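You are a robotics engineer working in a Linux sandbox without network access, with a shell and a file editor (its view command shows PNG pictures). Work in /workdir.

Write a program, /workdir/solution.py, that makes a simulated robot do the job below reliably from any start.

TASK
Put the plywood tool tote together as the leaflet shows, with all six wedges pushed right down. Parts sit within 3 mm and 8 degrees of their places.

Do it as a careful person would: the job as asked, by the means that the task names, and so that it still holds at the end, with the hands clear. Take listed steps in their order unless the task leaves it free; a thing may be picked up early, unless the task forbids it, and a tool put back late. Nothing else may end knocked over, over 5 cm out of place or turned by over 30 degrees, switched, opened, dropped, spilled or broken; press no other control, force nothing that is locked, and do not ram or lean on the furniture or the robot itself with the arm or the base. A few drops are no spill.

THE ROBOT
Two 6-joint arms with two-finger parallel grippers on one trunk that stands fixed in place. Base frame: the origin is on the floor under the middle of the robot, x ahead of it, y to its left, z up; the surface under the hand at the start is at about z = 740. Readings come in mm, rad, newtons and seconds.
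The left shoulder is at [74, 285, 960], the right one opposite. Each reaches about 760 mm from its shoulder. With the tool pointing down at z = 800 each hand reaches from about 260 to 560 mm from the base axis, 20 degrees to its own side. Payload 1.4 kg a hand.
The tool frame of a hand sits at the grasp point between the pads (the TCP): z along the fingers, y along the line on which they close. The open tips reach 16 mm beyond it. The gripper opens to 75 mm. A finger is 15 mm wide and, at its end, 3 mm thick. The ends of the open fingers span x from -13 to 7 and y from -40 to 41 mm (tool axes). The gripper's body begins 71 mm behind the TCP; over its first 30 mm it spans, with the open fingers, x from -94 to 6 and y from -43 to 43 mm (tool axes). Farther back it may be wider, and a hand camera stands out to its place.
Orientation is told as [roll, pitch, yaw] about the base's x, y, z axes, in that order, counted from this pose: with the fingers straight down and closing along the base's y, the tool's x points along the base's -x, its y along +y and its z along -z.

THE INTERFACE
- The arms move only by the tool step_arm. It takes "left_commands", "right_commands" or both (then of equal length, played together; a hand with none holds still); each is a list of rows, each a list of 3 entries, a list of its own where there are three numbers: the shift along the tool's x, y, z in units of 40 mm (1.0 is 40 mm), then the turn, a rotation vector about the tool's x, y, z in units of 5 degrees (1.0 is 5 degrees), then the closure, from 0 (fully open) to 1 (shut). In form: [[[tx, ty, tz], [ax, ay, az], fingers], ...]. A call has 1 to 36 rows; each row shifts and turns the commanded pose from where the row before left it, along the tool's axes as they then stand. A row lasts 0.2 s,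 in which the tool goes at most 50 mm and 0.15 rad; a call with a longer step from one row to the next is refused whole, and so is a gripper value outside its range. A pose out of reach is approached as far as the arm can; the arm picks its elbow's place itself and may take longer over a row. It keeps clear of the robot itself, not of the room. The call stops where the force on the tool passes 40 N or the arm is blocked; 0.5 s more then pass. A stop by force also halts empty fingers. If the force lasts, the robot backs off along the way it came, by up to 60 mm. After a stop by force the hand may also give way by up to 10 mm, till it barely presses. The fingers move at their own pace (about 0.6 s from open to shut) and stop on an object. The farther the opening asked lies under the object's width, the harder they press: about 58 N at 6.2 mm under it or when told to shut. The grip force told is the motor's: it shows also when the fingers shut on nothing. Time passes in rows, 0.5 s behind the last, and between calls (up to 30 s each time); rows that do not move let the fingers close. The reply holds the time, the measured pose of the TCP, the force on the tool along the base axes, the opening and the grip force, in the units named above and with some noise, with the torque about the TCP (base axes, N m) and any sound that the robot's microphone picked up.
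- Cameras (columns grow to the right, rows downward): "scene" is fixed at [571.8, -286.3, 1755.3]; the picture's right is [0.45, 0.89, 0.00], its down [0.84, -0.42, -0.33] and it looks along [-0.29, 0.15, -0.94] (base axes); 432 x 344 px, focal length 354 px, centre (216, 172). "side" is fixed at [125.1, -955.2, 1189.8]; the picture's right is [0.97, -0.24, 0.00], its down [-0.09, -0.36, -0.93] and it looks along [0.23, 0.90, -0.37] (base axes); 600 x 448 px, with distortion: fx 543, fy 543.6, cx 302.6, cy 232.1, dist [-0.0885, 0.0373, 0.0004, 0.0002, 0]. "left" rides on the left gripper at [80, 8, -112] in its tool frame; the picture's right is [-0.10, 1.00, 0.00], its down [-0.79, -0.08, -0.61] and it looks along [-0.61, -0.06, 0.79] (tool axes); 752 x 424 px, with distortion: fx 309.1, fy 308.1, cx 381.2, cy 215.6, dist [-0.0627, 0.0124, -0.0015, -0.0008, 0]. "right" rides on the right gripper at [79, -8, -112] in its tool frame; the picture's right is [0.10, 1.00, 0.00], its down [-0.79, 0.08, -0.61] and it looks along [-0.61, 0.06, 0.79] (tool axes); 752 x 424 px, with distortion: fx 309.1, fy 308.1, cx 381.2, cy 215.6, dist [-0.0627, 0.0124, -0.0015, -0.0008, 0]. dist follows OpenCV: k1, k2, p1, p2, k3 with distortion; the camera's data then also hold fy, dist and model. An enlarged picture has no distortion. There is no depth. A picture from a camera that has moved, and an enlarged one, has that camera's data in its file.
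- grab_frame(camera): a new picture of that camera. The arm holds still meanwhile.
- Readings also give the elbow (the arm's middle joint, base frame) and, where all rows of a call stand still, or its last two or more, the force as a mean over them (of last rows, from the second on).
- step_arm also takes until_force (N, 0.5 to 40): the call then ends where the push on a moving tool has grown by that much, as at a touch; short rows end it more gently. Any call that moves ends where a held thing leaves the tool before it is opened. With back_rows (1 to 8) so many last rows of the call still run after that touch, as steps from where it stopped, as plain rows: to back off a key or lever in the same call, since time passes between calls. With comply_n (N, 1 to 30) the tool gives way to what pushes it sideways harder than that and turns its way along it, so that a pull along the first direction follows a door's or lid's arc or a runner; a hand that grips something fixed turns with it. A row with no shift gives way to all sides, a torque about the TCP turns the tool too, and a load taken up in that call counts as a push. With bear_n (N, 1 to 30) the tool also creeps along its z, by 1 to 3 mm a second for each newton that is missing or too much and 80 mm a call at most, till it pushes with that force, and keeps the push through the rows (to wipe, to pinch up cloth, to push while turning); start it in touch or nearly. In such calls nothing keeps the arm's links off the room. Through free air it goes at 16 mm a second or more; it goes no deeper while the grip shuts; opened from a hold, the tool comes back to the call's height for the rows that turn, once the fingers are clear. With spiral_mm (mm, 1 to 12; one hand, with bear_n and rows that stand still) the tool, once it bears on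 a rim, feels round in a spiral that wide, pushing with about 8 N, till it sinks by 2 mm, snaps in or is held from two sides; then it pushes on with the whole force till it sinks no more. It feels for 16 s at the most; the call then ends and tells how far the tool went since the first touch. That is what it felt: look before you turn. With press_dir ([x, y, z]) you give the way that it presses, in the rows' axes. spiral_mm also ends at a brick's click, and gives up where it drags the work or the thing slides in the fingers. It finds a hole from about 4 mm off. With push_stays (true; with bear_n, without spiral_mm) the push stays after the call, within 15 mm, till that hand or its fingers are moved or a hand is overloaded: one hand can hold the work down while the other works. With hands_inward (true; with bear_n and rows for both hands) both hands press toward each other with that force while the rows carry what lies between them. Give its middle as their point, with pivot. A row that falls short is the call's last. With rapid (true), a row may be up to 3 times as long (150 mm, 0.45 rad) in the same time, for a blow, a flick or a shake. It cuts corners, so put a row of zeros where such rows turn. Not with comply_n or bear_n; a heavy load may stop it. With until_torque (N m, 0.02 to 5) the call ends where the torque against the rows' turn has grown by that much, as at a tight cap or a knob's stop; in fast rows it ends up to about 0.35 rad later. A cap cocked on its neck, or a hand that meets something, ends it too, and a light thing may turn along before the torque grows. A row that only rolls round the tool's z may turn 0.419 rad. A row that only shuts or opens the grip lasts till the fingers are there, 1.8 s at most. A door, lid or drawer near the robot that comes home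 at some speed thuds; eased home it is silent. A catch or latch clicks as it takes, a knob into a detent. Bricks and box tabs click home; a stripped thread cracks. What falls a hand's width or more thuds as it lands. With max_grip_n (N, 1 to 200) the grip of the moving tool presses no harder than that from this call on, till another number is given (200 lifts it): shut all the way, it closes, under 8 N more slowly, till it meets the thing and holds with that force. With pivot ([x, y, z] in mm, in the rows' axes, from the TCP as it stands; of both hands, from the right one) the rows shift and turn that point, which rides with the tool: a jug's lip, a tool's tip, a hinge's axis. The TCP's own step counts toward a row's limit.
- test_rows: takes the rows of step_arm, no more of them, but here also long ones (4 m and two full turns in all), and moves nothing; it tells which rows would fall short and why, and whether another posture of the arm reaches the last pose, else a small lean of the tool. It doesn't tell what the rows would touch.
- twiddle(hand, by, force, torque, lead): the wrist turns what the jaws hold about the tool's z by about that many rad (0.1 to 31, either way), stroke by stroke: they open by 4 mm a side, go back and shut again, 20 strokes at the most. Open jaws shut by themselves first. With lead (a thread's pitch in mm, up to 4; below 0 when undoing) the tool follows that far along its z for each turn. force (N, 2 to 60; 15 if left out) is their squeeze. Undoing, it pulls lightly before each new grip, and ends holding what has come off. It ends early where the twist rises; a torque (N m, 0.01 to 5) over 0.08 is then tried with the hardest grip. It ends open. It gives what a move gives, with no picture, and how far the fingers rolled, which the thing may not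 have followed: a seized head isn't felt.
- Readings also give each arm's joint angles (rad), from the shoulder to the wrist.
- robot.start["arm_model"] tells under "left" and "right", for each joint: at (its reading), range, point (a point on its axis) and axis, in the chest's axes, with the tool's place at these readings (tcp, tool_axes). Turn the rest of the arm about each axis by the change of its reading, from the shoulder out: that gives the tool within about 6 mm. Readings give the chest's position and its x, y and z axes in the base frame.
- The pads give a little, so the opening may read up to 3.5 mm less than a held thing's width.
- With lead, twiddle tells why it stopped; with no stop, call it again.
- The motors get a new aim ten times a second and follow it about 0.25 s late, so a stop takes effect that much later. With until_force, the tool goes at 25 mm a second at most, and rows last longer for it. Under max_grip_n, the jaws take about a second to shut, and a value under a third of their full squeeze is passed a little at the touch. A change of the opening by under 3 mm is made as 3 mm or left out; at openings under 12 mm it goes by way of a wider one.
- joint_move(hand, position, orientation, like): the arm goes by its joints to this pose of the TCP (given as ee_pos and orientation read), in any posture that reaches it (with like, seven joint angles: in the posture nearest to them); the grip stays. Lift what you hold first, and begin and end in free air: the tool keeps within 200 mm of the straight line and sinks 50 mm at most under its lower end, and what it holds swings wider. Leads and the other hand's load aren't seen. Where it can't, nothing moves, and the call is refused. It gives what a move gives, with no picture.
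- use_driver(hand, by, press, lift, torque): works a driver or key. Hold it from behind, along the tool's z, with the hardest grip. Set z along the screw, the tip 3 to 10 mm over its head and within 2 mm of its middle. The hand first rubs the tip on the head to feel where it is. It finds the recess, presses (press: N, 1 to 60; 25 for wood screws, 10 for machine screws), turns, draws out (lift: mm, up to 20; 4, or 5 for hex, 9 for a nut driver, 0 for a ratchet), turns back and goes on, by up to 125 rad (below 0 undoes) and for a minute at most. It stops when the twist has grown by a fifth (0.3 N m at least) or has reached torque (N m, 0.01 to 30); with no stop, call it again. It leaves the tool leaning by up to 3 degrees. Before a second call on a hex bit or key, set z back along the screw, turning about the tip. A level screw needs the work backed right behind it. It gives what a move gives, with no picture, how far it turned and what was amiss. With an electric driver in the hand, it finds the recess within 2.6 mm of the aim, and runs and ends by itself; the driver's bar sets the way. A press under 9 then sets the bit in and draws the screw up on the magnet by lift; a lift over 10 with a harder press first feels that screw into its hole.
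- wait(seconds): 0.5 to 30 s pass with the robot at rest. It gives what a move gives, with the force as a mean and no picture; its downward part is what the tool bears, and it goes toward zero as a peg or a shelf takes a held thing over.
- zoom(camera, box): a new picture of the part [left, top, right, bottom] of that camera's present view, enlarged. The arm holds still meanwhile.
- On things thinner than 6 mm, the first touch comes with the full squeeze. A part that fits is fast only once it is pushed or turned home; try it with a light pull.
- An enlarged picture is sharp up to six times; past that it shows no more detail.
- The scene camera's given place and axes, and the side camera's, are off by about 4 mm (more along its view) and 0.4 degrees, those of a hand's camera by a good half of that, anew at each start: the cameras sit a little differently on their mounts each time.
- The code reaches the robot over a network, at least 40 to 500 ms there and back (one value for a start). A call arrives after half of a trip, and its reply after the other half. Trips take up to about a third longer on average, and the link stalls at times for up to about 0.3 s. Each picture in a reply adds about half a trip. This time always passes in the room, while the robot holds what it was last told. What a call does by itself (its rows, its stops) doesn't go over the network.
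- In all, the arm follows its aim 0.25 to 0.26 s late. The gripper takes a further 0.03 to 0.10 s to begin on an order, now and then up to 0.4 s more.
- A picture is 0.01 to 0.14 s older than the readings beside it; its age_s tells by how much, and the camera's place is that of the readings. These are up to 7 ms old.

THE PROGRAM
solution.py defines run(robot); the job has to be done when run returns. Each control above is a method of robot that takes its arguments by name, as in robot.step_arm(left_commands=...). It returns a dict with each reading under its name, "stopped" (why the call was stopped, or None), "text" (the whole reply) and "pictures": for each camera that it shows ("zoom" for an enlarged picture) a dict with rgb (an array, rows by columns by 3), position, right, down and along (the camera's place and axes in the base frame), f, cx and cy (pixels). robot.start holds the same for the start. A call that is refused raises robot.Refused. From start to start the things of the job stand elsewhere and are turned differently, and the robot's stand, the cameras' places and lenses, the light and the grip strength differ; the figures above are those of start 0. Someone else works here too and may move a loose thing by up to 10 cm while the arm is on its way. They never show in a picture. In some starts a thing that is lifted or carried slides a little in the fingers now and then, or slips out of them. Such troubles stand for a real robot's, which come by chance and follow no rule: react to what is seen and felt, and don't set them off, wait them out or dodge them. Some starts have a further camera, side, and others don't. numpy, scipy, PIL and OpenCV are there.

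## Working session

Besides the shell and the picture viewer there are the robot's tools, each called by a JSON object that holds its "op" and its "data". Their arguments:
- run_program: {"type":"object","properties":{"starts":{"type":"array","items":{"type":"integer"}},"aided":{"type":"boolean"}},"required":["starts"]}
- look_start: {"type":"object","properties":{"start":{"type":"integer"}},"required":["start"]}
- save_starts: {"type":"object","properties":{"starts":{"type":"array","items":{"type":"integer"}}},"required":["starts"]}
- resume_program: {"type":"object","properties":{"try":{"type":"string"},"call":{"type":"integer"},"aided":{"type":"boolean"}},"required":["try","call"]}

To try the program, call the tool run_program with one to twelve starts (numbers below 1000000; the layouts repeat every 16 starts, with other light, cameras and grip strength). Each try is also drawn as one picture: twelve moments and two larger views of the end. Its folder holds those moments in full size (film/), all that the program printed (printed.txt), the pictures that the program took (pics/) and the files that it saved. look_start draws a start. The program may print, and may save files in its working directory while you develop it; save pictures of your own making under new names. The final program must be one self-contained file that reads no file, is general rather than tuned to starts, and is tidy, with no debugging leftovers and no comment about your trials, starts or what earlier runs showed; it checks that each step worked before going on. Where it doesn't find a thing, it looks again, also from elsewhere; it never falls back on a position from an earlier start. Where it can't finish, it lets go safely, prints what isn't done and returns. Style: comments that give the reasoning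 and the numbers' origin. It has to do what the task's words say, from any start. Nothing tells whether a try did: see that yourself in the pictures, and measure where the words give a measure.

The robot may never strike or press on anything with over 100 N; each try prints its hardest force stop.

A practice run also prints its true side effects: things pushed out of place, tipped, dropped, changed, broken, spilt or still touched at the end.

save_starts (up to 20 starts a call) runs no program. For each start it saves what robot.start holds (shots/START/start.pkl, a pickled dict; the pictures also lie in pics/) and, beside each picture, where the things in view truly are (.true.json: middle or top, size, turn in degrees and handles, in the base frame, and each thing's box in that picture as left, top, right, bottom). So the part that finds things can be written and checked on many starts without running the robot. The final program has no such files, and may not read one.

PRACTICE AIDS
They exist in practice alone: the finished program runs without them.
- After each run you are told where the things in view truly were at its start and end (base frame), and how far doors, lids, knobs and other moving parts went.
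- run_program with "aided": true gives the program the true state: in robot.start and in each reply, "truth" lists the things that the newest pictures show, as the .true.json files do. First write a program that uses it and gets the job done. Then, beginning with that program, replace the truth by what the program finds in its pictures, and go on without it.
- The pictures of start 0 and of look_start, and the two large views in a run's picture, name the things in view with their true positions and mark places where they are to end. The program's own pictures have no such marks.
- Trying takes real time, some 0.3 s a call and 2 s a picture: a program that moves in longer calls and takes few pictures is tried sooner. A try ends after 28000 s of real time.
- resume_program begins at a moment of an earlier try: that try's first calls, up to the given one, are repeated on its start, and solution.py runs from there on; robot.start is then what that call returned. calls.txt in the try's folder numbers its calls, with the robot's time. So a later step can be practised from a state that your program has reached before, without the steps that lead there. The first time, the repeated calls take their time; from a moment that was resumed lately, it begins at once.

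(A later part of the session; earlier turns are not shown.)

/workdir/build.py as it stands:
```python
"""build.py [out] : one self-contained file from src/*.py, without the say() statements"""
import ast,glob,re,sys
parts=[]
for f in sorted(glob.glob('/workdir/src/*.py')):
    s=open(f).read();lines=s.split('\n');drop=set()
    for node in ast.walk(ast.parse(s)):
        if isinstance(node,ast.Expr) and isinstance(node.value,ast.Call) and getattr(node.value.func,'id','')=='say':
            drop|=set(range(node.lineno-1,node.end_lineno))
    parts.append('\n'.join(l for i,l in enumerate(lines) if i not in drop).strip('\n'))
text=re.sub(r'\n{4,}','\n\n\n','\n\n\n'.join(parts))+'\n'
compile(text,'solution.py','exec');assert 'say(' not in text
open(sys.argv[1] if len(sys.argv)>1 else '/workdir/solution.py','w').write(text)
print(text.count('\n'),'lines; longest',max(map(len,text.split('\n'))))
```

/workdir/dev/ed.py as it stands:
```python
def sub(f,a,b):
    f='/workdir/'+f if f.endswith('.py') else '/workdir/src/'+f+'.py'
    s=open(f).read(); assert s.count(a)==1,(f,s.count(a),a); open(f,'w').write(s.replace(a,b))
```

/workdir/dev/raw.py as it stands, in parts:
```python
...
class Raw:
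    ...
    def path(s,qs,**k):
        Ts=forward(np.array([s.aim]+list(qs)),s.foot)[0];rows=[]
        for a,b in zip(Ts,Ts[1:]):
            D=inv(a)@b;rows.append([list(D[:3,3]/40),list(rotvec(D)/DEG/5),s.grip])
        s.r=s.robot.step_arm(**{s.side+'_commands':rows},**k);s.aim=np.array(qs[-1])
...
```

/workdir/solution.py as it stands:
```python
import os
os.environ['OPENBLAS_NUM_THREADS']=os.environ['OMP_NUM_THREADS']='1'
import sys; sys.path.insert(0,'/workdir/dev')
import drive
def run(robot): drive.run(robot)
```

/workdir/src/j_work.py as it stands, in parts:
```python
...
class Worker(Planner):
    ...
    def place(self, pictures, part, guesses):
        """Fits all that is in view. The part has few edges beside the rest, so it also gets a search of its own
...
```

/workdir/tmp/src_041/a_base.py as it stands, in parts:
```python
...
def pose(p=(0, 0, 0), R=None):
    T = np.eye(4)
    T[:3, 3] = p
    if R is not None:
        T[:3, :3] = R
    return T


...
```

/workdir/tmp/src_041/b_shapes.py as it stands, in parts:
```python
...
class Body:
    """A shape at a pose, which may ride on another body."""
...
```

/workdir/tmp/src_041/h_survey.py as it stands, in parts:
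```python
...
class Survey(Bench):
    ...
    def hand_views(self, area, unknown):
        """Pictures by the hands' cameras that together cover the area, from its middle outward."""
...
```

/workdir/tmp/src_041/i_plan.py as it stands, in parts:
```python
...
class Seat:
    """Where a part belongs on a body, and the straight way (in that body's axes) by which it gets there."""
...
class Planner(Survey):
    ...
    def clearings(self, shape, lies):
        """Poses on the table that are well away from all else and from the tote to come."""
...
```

```bash
cd /workdir; cat > /tmp/e1.py <<'EOF'
import sys; sys.path.insert(0,'/workdir/dev')
from ed import sub
sub('h_survey','''def around(point, reach):
    """The part of the work area within reach of the point."""
    area = np.repeat(point[:2], 2) + reach * np.array([-1, 1, -1, 1])
    return np.clip(area, np.repeat(WORK_AREA[::2], 2), np.repeat(WORK_AREA[1::2], 2))


class Survey(Bench):
''','''class Survey(Bench):
    area = WORK_AREA        # where things are looked for

    def around(self, point, reach):
        """The part of that area within reach of the point."""
        square = np.repeat(point[:2], 2) + reach * np.array([-1, 1, -1, 1])
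        return np.clip(square, np.repeat(self.area[::2], 2), np.repeat(self.area[1::2], 2))

''')
sub('h_survey','''(WORK_AREA[1], sides[1] - 40)])
''','''(WORK_AREA[1], sides[1] - 40)])
        self.area = np.r_[WORK_AREA[:2], min(WORK_AREA[2], sides[0]), max(WORK_AREA[3], sides[1])]
''')
sub('h_survey','self.hand_views(around(near, 140), 50)','self.hand_views(self.around(near, 140), 50)')
sub('h_survey','self.hand_views(WORK_AREA, 50)','self.hand_views(self.area, 50)')
sub('h_survey','np.abs(around(point, 0)','np.abs(self.around(point, 0)')
sub('k_job','[(shape, upright)], around(point, reach)','[(shape, upright)], self.around(point, reach)')
sub('k_job','near, far = around(root.T[:3, 3], 130), around(root.T[:3, 3], 300)','near, far = self.around(root.T[:3, 3], 130), self.around(root.T[:3, 3], 300)')
sub('i_plan','cost = abs(tilt) / (5 if self.depth else 20)','cost = self.cost + abs(tilt) / (5 if self.depth else 20)')
sub('i_plan','''        return [Seat("rest", BAR, place, np.eye(4)) for place in places] + [Seat("rest", BAR, self.rest, pose(27 * Z))]
''','''        seats = [Seat("rest", BAR, place, np.eye(4), cost=self.brink(place.T)) for place in places]
        return seats + [Seat("rest", BAR, self.rest, pose(27 * Z))]
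''')
sub('i_plan','''Body("table"), T) for T in self.clearings(WEDGE, lies)[:90]]
''','''Body("table"), T, cost=self.brink(T)) for T in self.clearings(WEDGE, lies)[:90]]

    def brink(self, T):
        """A cost for a place near the table's edge, over which a part that slips out might roll."""
        return np.clip((90 - np.abs(T[:2, 3] - self.table_top).min()) / 40, 0, 2)
''')
EOF
python /tmp/e1.py; grep -n "around(" src/*.py; cd dev; time python t10.py 1 0 8 12
```

```text
src/h_survey.py:18:    def around(self, point, reach):
src/h_survey.py:128:            yield from self.hand_views(self.around(near, 140), 50)
src/h_survey.py:153:                if (80 < area < 5000 and (np.abs(self.around(point, 0)[::2] - point[:2]) < 25).all()
src/k_job.py:75:        standing = likely_places(picture, [(shape, upright)], self.around(point, reach), (0, np.pi), 8)
src/k_job.py:131:            near, far = self.around(root.T[:3, 3], 130), self.around(root.T[:3, 3], 300)
[   0    0.0] SLIDE [-1. 79.] -4 cost [4.1] 1.4 right floor 0.1
0 bl:r0.9/5 bl:r1.8/20 bl:r6.0/10A0.6 ta[502.  97.]:l3.8/-20 bl:l6.8/-60A2.1 SLIDE[ 372. -174.]4>[370. -94.]-0 en:l1.8/-20 en:r1.8/-20 we:l5.2/-45A2.1 we:r3.9/30 we:l5.1/-45A2.1 we:r3.4/25 si:l1.1/-10 si:r0.8/-10 di:l1.0/-20 di:r0.7/-10 ba:r0.9/10w20 we:r2.9/-5 we:l2.2/-50 85 s
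[   0    0.0] SLIDE [ -7. 112.] 14 cost [11.1] 2.7 right floor 0.3
8 ta[480. 377.]:l1.5/-15 bl:l6.1/45A2.5 SLIDE[ 521. -186.]-13>[514. -74.]1 re[ 559. -673.]:r4.6/-20A0.7 en:l1.8/-40 en:r1.7/-40 we:l5.3/-45A2.1 we:r3.0/35 we:l4.9/-45A2.1 we:r2.6/-55 si:r2.5/-40w57 si:l1.6/-40 di:l1.4/-40 di:r0.9/-30 ba:r1.5PASSw20 we:l2.7/-40 we:r2.5/-45 82 s
[   0    0.0] SLIDE [28. -4.] 3 cost [2.8] 0.4 right floor 0.1
12 bl:r0.8/5 bl:r1.7/-5 SLIDE[353. -61.]-4>[381. -65.]-0 en:l1.8/-20 en:r1.8/-20 we:r6.6/6A0.6 we:r3.7/30 we:r3.2/35 bl:r1.3/10 we:r9.6/13A2.9 si:l1.0/-10 si:r1.0/-10 di:l0.9/-20 di:r0.7/-10 ba:r1.1/10w20 we:r3.5/-1A1.7 we:l2.8/-15 67 s
real	3m54.616s
user	6m13.763s
sys	0m3.750s
```

```bash
cd /workdir; cat dev/lib.py; python build.py /tmp/sol.py; awk 'length>125 {print FILENAME":"FNR": "length}' src/*.py | wc -l; awk 'length>120' /tmp/sol.py | wc -l;  awk 'length>130' /tmp/sol.py | wc -l; which black autopep8 yapf ruff; python -c "import black" 
```

```text
import glob,os,sys,pickle,time
_ns=globals()
for _f in sorted(glob.glob('/workdir/src/*.py')):
    exec(compile(open(_f).read(),_f,'exec'),_ns)
np.set_printoptions(precision=2,suppress=True,linewidth=200)
from PIL import Image
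def cam_T(p):
    U,_,V=np.linalg.svd(np.array([p['right'],p['down'],p['along']]).T)
    return pose(p['position'],U@V)
def read_T(r,side): return pose(r[side+'_ee_pos'],Rotation.from_euler('xyz',r[side+'_orientation']).as_matrix()@TOOL_DOWN)
def overlay(fit,k=0,s=1.0,gamma=.75):
    pic=fit.pictures[k]
    im=cv2.resize((255*(pic.rgb/255.)**gamma).astype(np.uint8),None,fx=s,fy=s,interpolation=cv2.INTER_CUBIC)
    pixels,normal,span,fine,J,owners,points=fit._points(pic)
    if len(pixels):
        pl,st=fit._peaks(pic,pixels,normal,span,3*fine+1)
        ok=(st*np.exp(-.5*(pl/1.5/fine[:,None])**2)).max(1)>.25
        for p,d,o in zip(pixels,span,ok):
            a=((p-d*.25+.5)*s-.5)*16;b=((p+d*.25+.5)*s-.5)*16
            cv2.line(im,tuple(int(v) for v in a),tuple(int(v) for v in b),(0,255,0) if o else (255,0,255),1,cv2.LINE_AA,4)
    return im
def sheet(ims,out,cols=2):
    h=max(i.shape[0] for i in ims);w=max(i.shape[1] for i in ims);rows=(len(ims)+cols-1)//cols
    M=np.zeros((h*rows,w*cols,3),np.uint8)
    for k,i in enumerate(ims): M[k//cols*h:k//cols*h+i.shape[0],k%cols*w:k%cols*w+i.shape[1]]=i
    Image.fromarray(M).save(out)
def truth_T(t):
    c=np.array(t['centre']);y=t['yaw']*DEG;n=t['name']
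    if n=='handle bar': return flat_pose(*c,y)
    if n=='wedge':
        if t['tilt']<10: return flat_pose(c[0],c[1],c[2]-2.5,y)
        return None
    if 'holder' in n: y+=np.pi/2
    return flat_pose(c[0],c[1],t['foot_top_z'][0],y)
SH={'tote floor':FLOOR,'handle bar':BAR,'tote end':END,'tote side':SIDE,'tote divider':DIVIDER,'wedge':WEDGE,'wedge block':BLOCK}
def truth_bodies(s):
    sys.path.insert(0,'/workdir');import json
    T={}
    for f in sorted(glob.glob(f'/workdir/shots/{s%16}/pics/*.true.json')):
        for t in json.load(open(f))['things']: T[(t['name'],tuple(t['centre']))]=t
    out=[]
    for t in T.values():
        if t['name'] in SH and truth_T(t) is not None:
            b=Body(t['name'],SH[t['name']],truth_T(t));out.append(b)
            if t['name']=='tote side': out.append(Body('holder',HOLDER,shifted(b.T,-9*Z)))
            if t['name']=='handle bar': out.append(Body('rest',REST,shifted(b.T,-27*Z)))
    return out
3018 lines; longest 164
54
86
24which: no black in (/usr/local/sbin:/usr/local/bin:/usr/sbin:/usr/bin:/sbin:/bin)
which: no autopep8 in (/usr/local/sbin:/usr/local/bin:/usr/sbin:/usr/bin:/sbin:/bin)
which: no yapf in (/usr/local/sbin:/usr/local/bin:/usr/sbin:/usr/bin:/sbin:/bin)
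which: no ruff in (/usr/local/sbin:/usr/local/bin:/usr/sbin:/usr/bin:/sbin:/bin)
Traceback (most recent call last):
  File "<string>", line 1, in <module>
    import black
ModuleNotFoundError: No module named 'black'
```

```bash
cd /workdir; grep -n '.\{121,\}' src/*.py | grep -v 'say(' | sed 's/^src\///'
```

```text
b_shapes.py:38:            self.edge = np.vstack([self._edge_points(s, f, step, rounding * (s is solids[0])) for s, f in zip(solids, faces)])
b_shapes.py:134:LEAFLET = Shape([np.array([(x + back, y, z) for x, z in ((0, 2), (148, 271)) for y in (-210, 210) for back in (0, 3)])], 12)
c_fit.py:121:        """Visible edge points: pixels, normals, lengths, errors (px, half of one being noise), derivatives, owners, places."""
c_fit.py:134:            # Real edges are some 0.2 mm vague; where a rounded one parts two faces in view, the light decides its place.
c_fit.py:158:        profile = sum(picture.sample(picture.tones, line + t * span[:, None]) for t in (-0.32, -0.16, 0, 0.16, 0.32)) / 5
c_fit.py:180:        self.place, self.strength, self.J, self.fine, self.doubt, self.owners, self.points = map(np.concatenate, zip(*found))
c_fit.py:185:        like = self.strength[rows].astype(np.float32) * np.exp(-0.5 * (miss / width[rows, None].astype(np.float32)) ** 2)
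e_arm.py:248:        """After a stop or a row that fell short the aim is unknown; a move by the joints to where the hand is sets it anew."""
e_arm.py:253:            self.note(self.robot.joint_move(hand=self.side, position=T[:3, 3].tolist(), orientation=orientation.tolist(), like=self.joints))
e_arm.py:260:        if not self.held and self.gap > self.opening + 5:       # the robot keeps off its body with the fingers as a call finds them
f_find.py:56:    """The best poses on the table, within the area and between two turns, for shapes at poses relative to one another."""
f_find.py:90:    slants = np.arccos(1 - 0.6 * count / len(count))[:, None] * np.c_[np.cos(2.4 * count), np.sin(2.4 * count), 0 * count]
f_find.py:91:    spins = np.array([rot(Z * spin) @ rot(X * np.pi / 2) for spin in np.arange(0, 2 * np.pi, 2.5 * GRID / shape.radius)])
f_find.py:94:    outlines = np.dstack([points[..., :2] * far / (far - points[..., 2:]), np.arctan2(along[..., 1], along[..., 0]), 0 * along[..., 0]])
f_find.py:181:        seen = picture.within(pixels, depth) & unhidden(picture.camera.T[:3, 3], points.reshape(-1, 3), hiders).reshape(back.shape)
f_find.py:184:        step = cv2.filter2D(white, -1, np.outer([-1] * 6 + [0] + [1, 1, 1, 0.5, 0.3, 0.2], np.ones(53)), borderType=cv2.BORDER_CONSTANT)
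f_find.py:198:    seen = picture.within(pixels, depth) & unhidden(picture.camera.T[:3, 3], points.reshape(-1, 3), hiders).reshape(depth.shape)
g_bench.py:7:PLAY = {END: ((0.5, 0.5, 0), (0.3, 0, 0.3)), SIDE: ((0.5, 0.6, 0.2), (0.7, 0, 0.3)), DIVIDER: ((0.6, 0.6, 0.2), (0.7, 0, 0.4)),
g_bench.py:97:        bases = {t: on_table(1.5, 0.75) if np.abs(t.T[2, :3]).max() > 1 - 1e-9 else loose(1.5, 1.0)       # the latter leans on something
g_bench.py:100:        bases.update({a.hand: a.looseness() for a in self.arms if a.held in shown or any(p.camera is a.camera for p in pictures)})
g_bench.py:122:        if self.bar in shown and self.bar.home is not None and self.bar not in free and fit.result(self.bar)[1][0, 0] < 0.25 ** 2:
g_bench.py:123:            self.bar.home = shifted(self.bar.home, X * (self.bar.local - self.bar.home)[0, 3])      # its slide is seen clearly
g_bench.py:204:            detours = [way[:2] + [(way[1] + way[2]) / 2 + self.random.normal(0, (0.35, 0.4, 0.3, 0.4, 0.4, 0.5))] + way[2:]
h_survey.py:65:            if fit.agrees(group, 60, 0.55) or (not new and fit.agrees([root], 60, 0.65)):       # what it carried may have gone
h_survey.py:91:        hiders = [Body("", body.shape, body.T, margin=3) for body in self.hiders()]      # as they stood for the overview
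h_survey.py:95:            if group[0] not in self.things and not any(self.spot(p, group, area, turns) for p in self.hand_views(area, 165)):
h_survey.py:111:            self.spot_wedges(self.hand_view(arm, stretch[arm.sign * (stretch[:, 1] - stretch[:, 1].mean()) > -60], unknown=50))
h_survey.py:205:                                      (t.shape.distance(apply(inv(t.T), under + 4 * Z)) > 0)).any() for t in self.things)
h_survey.py:208:        return clearance(apply(shifted(T, 3 * Z), shape.outline)[None], np.zeros(len(shape.outline)), self.things).min() > -3
i_plan.py:42:                                   lambda tip, lean: abs(lean) / 60 + abs(tip[0]) / 150 + 3 / gape, s * Y, gape) for s in (1, -1)])
i_plan.py:48:    grasps = pinches(shape, grid[shape.distance(grid) < -4], Y, 9, range(0, 360, 30), lambda tip, lean: 0.5 + norm(tip - shape.middle) / 50)
i_plan.py:69:    SIDE: np.concatenate([pinches(SIDE, [(x, 0, z) for x in (-60, 0, 60) for z in (22, 32)], Y, 9, range(-60, 61, 10), upright),
i_plan.py:70:                          pinches(SIDE, [(0, 0, 39)], X, 56.6, range(-55, 56, 5), lambda tip, lean: 1.2 + abs(lean) / 50, gape=5.5)]),
i_plan.py:79:                          [pinches(WEDGE, [(0, 0, 3), (0, 0, 23)], axis, width, [s * a for s in (1, -1) for a in range(70, 131, 10)],
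i_plan.py:87:                          edge_grasps(SIDE, [0], 43, X, 56.6, 5.5), edge_grasps(SIDE, (-115.25, 115.25), 11, X, 11.5, 5.5)]),
i_plan.py:91:                         pinches(BAR, [(x, 0, -4) for x in (-80, 0, 80)], Y, 20, range(-50, 51, 10), lambda tip, lean: abs(lean) / 60)])}
i_plan.py:131:        return 8.0 * Z * (self.kind == "end") + 6 * np.sign(self.local[0, 3]) * self.on.T[:3, 0] * (self.kind == "wedge")
i_plan.py:170:            cost[able] = np.where(room > -2.5 * allow, np.exp(-np.maximum(room, -3) / 4), np.inf) + 1.5 * np.exp(-(left[able] - 5) / 10)
i_plan.py:179:                worst[k] = np.maximum(worst[k], self.strain(arm, hands[k], np.broadcast_to(opening, len(k))[k], bodies, allow))
i_plan.py:200:            costs += sum(2.5 * self.is_blind(arm, poses, apply(part.T, 16 * Z) + 4 * Z, bodies) for poses, _ in stages[:2])
i_plan.py:205:        stages = [(backed(hands, share * (grasps["depth"] + 15)), grasps["width"] + grasps["gape"]) for share in (0, 1, 0.5)]
i_plan.py:206:        stages += [(way.at(short) @ grasps["T"], grasps["width"]) for short in np.linspace(way.left, way.depth + 15, 4)[1:]]
i_plan.py:231:            costs += 2.5 * np.exp(-(norm(hands[:, :3, 3] - T[:3, 3], axis=1) / 50) ** 2 - squared_angle / (20 * DEG) ** 2)
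i_plan.py:237:        takings = [np.array([self.rate_taking(arm, part, grasps, allow) + self.shunning(arm, part.T @ grasps["come"]) for part in parts])
i_plan.py:260:                [Seat("wedge", WEDGE, floor, pose((s * HOLE_X, t * TENON_Y, DECK_Z))) for s in (1, -1) for t in (1, -1)],
i_plan.py:311:        return [[Seat("holder", shape, holder, pose((along * (shape.high[0] - 48), y, 9)))       # both ribs still hold it
i_plan.py:338:        seating = np.array([np.min([self.rate_seating(other, part, way, grasps) for way in seat.ways()], 0) for seat in seats])
i_plan.py:344:            stages = [(backed(hands, share * (grasps["depth"] + HOVER)), wide) for share in (0, 1)] + [(shifted(hands, 30 * Z), wide)]
i_plan.py:345:            rated = self.rate(other, stages, self.obstacles(other, [part], other=False)) + seating.min(0) + grasps["cost"]
i_plan.py:346:            giver = arm.bodies + [Body("", body.shape, shifted(body.T, -50 * arm.hand.T[:3, 2])) for body in (arm.hand, arm.stalk)]
i_plan.py:375:            costs = self.rate_taking(arm, part, grasps, allow) + grasps["cost"] + self.shunning(arm, part.T @ grasps["come"])
i_plan.py:393:                           self.by_way_of(wedges, self.table_seats(WEDGE_LIES[1:]), self.table_seats(WEDGE_LIES[:1])[:30], allow, self.things))
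i_plan.py:399:        costs = np.maximum((385 - x) / 25, (x - 430) / 70).clip(0) ** 2 + (y / 110) ** 2 + (poses[:, 0, 0] / (6 * DEG)) ** 2
i_plan.py:411:        ways = self.random.uniform(-0.1, 1.1, (1500, 6)) * difference(flat_pose(400, 0, TABLE, np.pi / 2), now) * (1, 1, 0, 0, 0, 1)
i_plan.py:421:        for k in np.argsort(costs)[[0, 3, 8, 20, 45, 90, 180, 360]]:      # ever smaller gains, as the best may be out of reach
i_plan.py:425:            room = clearance(carried(moves, outline), np.zeros(len(outline)), self.obstacles(self.arms[0], tote, False), table=False).min(1)
i_plan.py:461:        parts = [part for part in parts if part in self.fallen_panels()] or parts       # it may lie on the tote or on other parts
i_plan.py:489:        """Part, seat, cost, arm, grasp and way, or None. Narrower margins are taken only where the full ones give nothing."""
j_work.py:40:            possible = count > 0.6 * fit.seen(part)[0] and all(is_pinched(part) for arm in self.arms if arm.held is part)
j_work.py:71:        basis = loose((slip, 0.3, slip), (0.6, 1.5 * slip, 0.7), arm.hand.T, apply(arm.hand.T, FINGERTIP * Z) - part.T[:3, 3])
j_work.py:98:        """A hand's own camera sees a panel edge on, and may miss that it has slid. So the other looks at it from aside."""
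j_work.py:105:            return -4 * aside * self.count_seen(view, part) / len(part.shape.edge) - 0.2 * min(len(self.in_view([view])), 3)
j_work.py:110:            q = self.best_of(other, self.viewpoints(other, points.mean(0), 220, 400, 5), lambda qs: self.room(other, qs, bodies) > 25, cost)
j_work.py:126:        basis = loose(1 + np.abs(way.direction()) * max(gap / 3, 3 * (seat.kind in ("end", "bar"))), 1.5 + gap / 3)       # these may slide
j_work.py:139:        if seat.kind in ("table", "rest", "holder") and short.max() < 9:     # one picture tells badly how high it stands
j_work.py:190:        for back in [grasp["depth"] + 3, 0] if grasp["gape"] < 10 else [0]:       # fingers that enter slots are lined up first
j_work.py:281:            numbers = np.clip(np.repeat(best, 8, 0) + self.random.normal(0, 0.04 * (high - low), (8 * len(best), 5)), low - (9, 0, 9, 0, 0), high + (9, 0, 9, 0, 0))
j_work.py:329:        """Lines the held part up before each gate, eases it through, and pushes it home. Returns the further cameras used."""
j_work.py:434:            costs.append(self.rate(arm, stages, self.obstacles(arm, [part], other=False), 0.3) + 3 * (1 + turns[:, 2, 2]) +
j_work.py:448:        goal = way.at(max(offsets(part, way)[0].mean() - 15, 0))       # on a part that is stuck, each mm more adds 0.6 N
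k_job.py:39:                fit = Fit([picture], [part], self.hiders() + [part], {part: loose(1.2 + 2.5 * np.abs(way.direction()), 3)}, 3)
k_job.py:84:            fit = Fit(pictures, [part], hiders, {part: share * basis, **{p.camera: loose(0.7, 0.15) for p in pictures}}, 3)
k_job.py:107:            guesses += [T for T in slots if norm(T[:2, 3] - point[:2]) < 70]       # it may have dropped back into its holder
k_job.py:108:            score, T = max(((self.rate_pose(part, pictures), part.T) for part.T in guesses), key=lambda r: r[0], default=(0, last))
k_job.py:110:                part.T = T @ pose(R=rot(X * np.pi * (shape is BAR and T[2, 2] < 0)))      # the bar is alike either way up
k_job.py:126:        """Puts a thing that stands on the table, with all that it carries, where it now is. Returns whether it was seen."""
k_job.py:137:            root.T = max(((Fit([zoom], [root], self.hiders(), {root: on_table(2, 1)}).score, root.T) for root.T in places),
k_job.py:143:        unseen = [root for root in [self.floor, self.block, self.rest] + self.of(HOLDER) if not self.find_again(root, overview)]
k_job.py:188:            "lean", round(angle_between((way.at() @ grasp["T"])[:3, 2], -Z) / DEG)) if way else ("PASS",)), "w", grasp["width"])
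k_job.py:214:        """Lowers the held part onto a clear patch of the table, as flat as may be, and lets go. It is then looked for anew."""
k_job.py:216:        spots = self.clearings(part.shape, (WEDGE_LIES if part.shape is WEDGE else LIES[part.shape])[-1:]) @ (*part.shape.middle, 1)
k_job.py:247:            for seat in self.steps[4] if arm.goal.on is self.bar else self.steps[0]:        # this may have slid over the hole
k_job.py:254:        seat, way = next(((seat, way) for seat in itertools.chain(*options) for way in [self.bring(arm, seat)] if way), (None, None))
k_job.py:324:        gain = gain or (2.5 if any(seat.part for seat in self.steps[0]) else 1.0)      # most is gained before the ends go on
k_job.py:354:        if any(arm.held and arm.goal.on is self.floor for arm in self.arms):       # the grip was chosen for where the tote lay
k_job.py:411:                    corners_of([arm.held])[None] - mm * Z, np.zeros(len(arm.held.shape.corners)), self.obstacles(arm)).min() < 3)
k_job.py:431:            print("Not done: " + (", ".join(left) or "the last check" if self.steps else "the parts were not all found") + ".")
```

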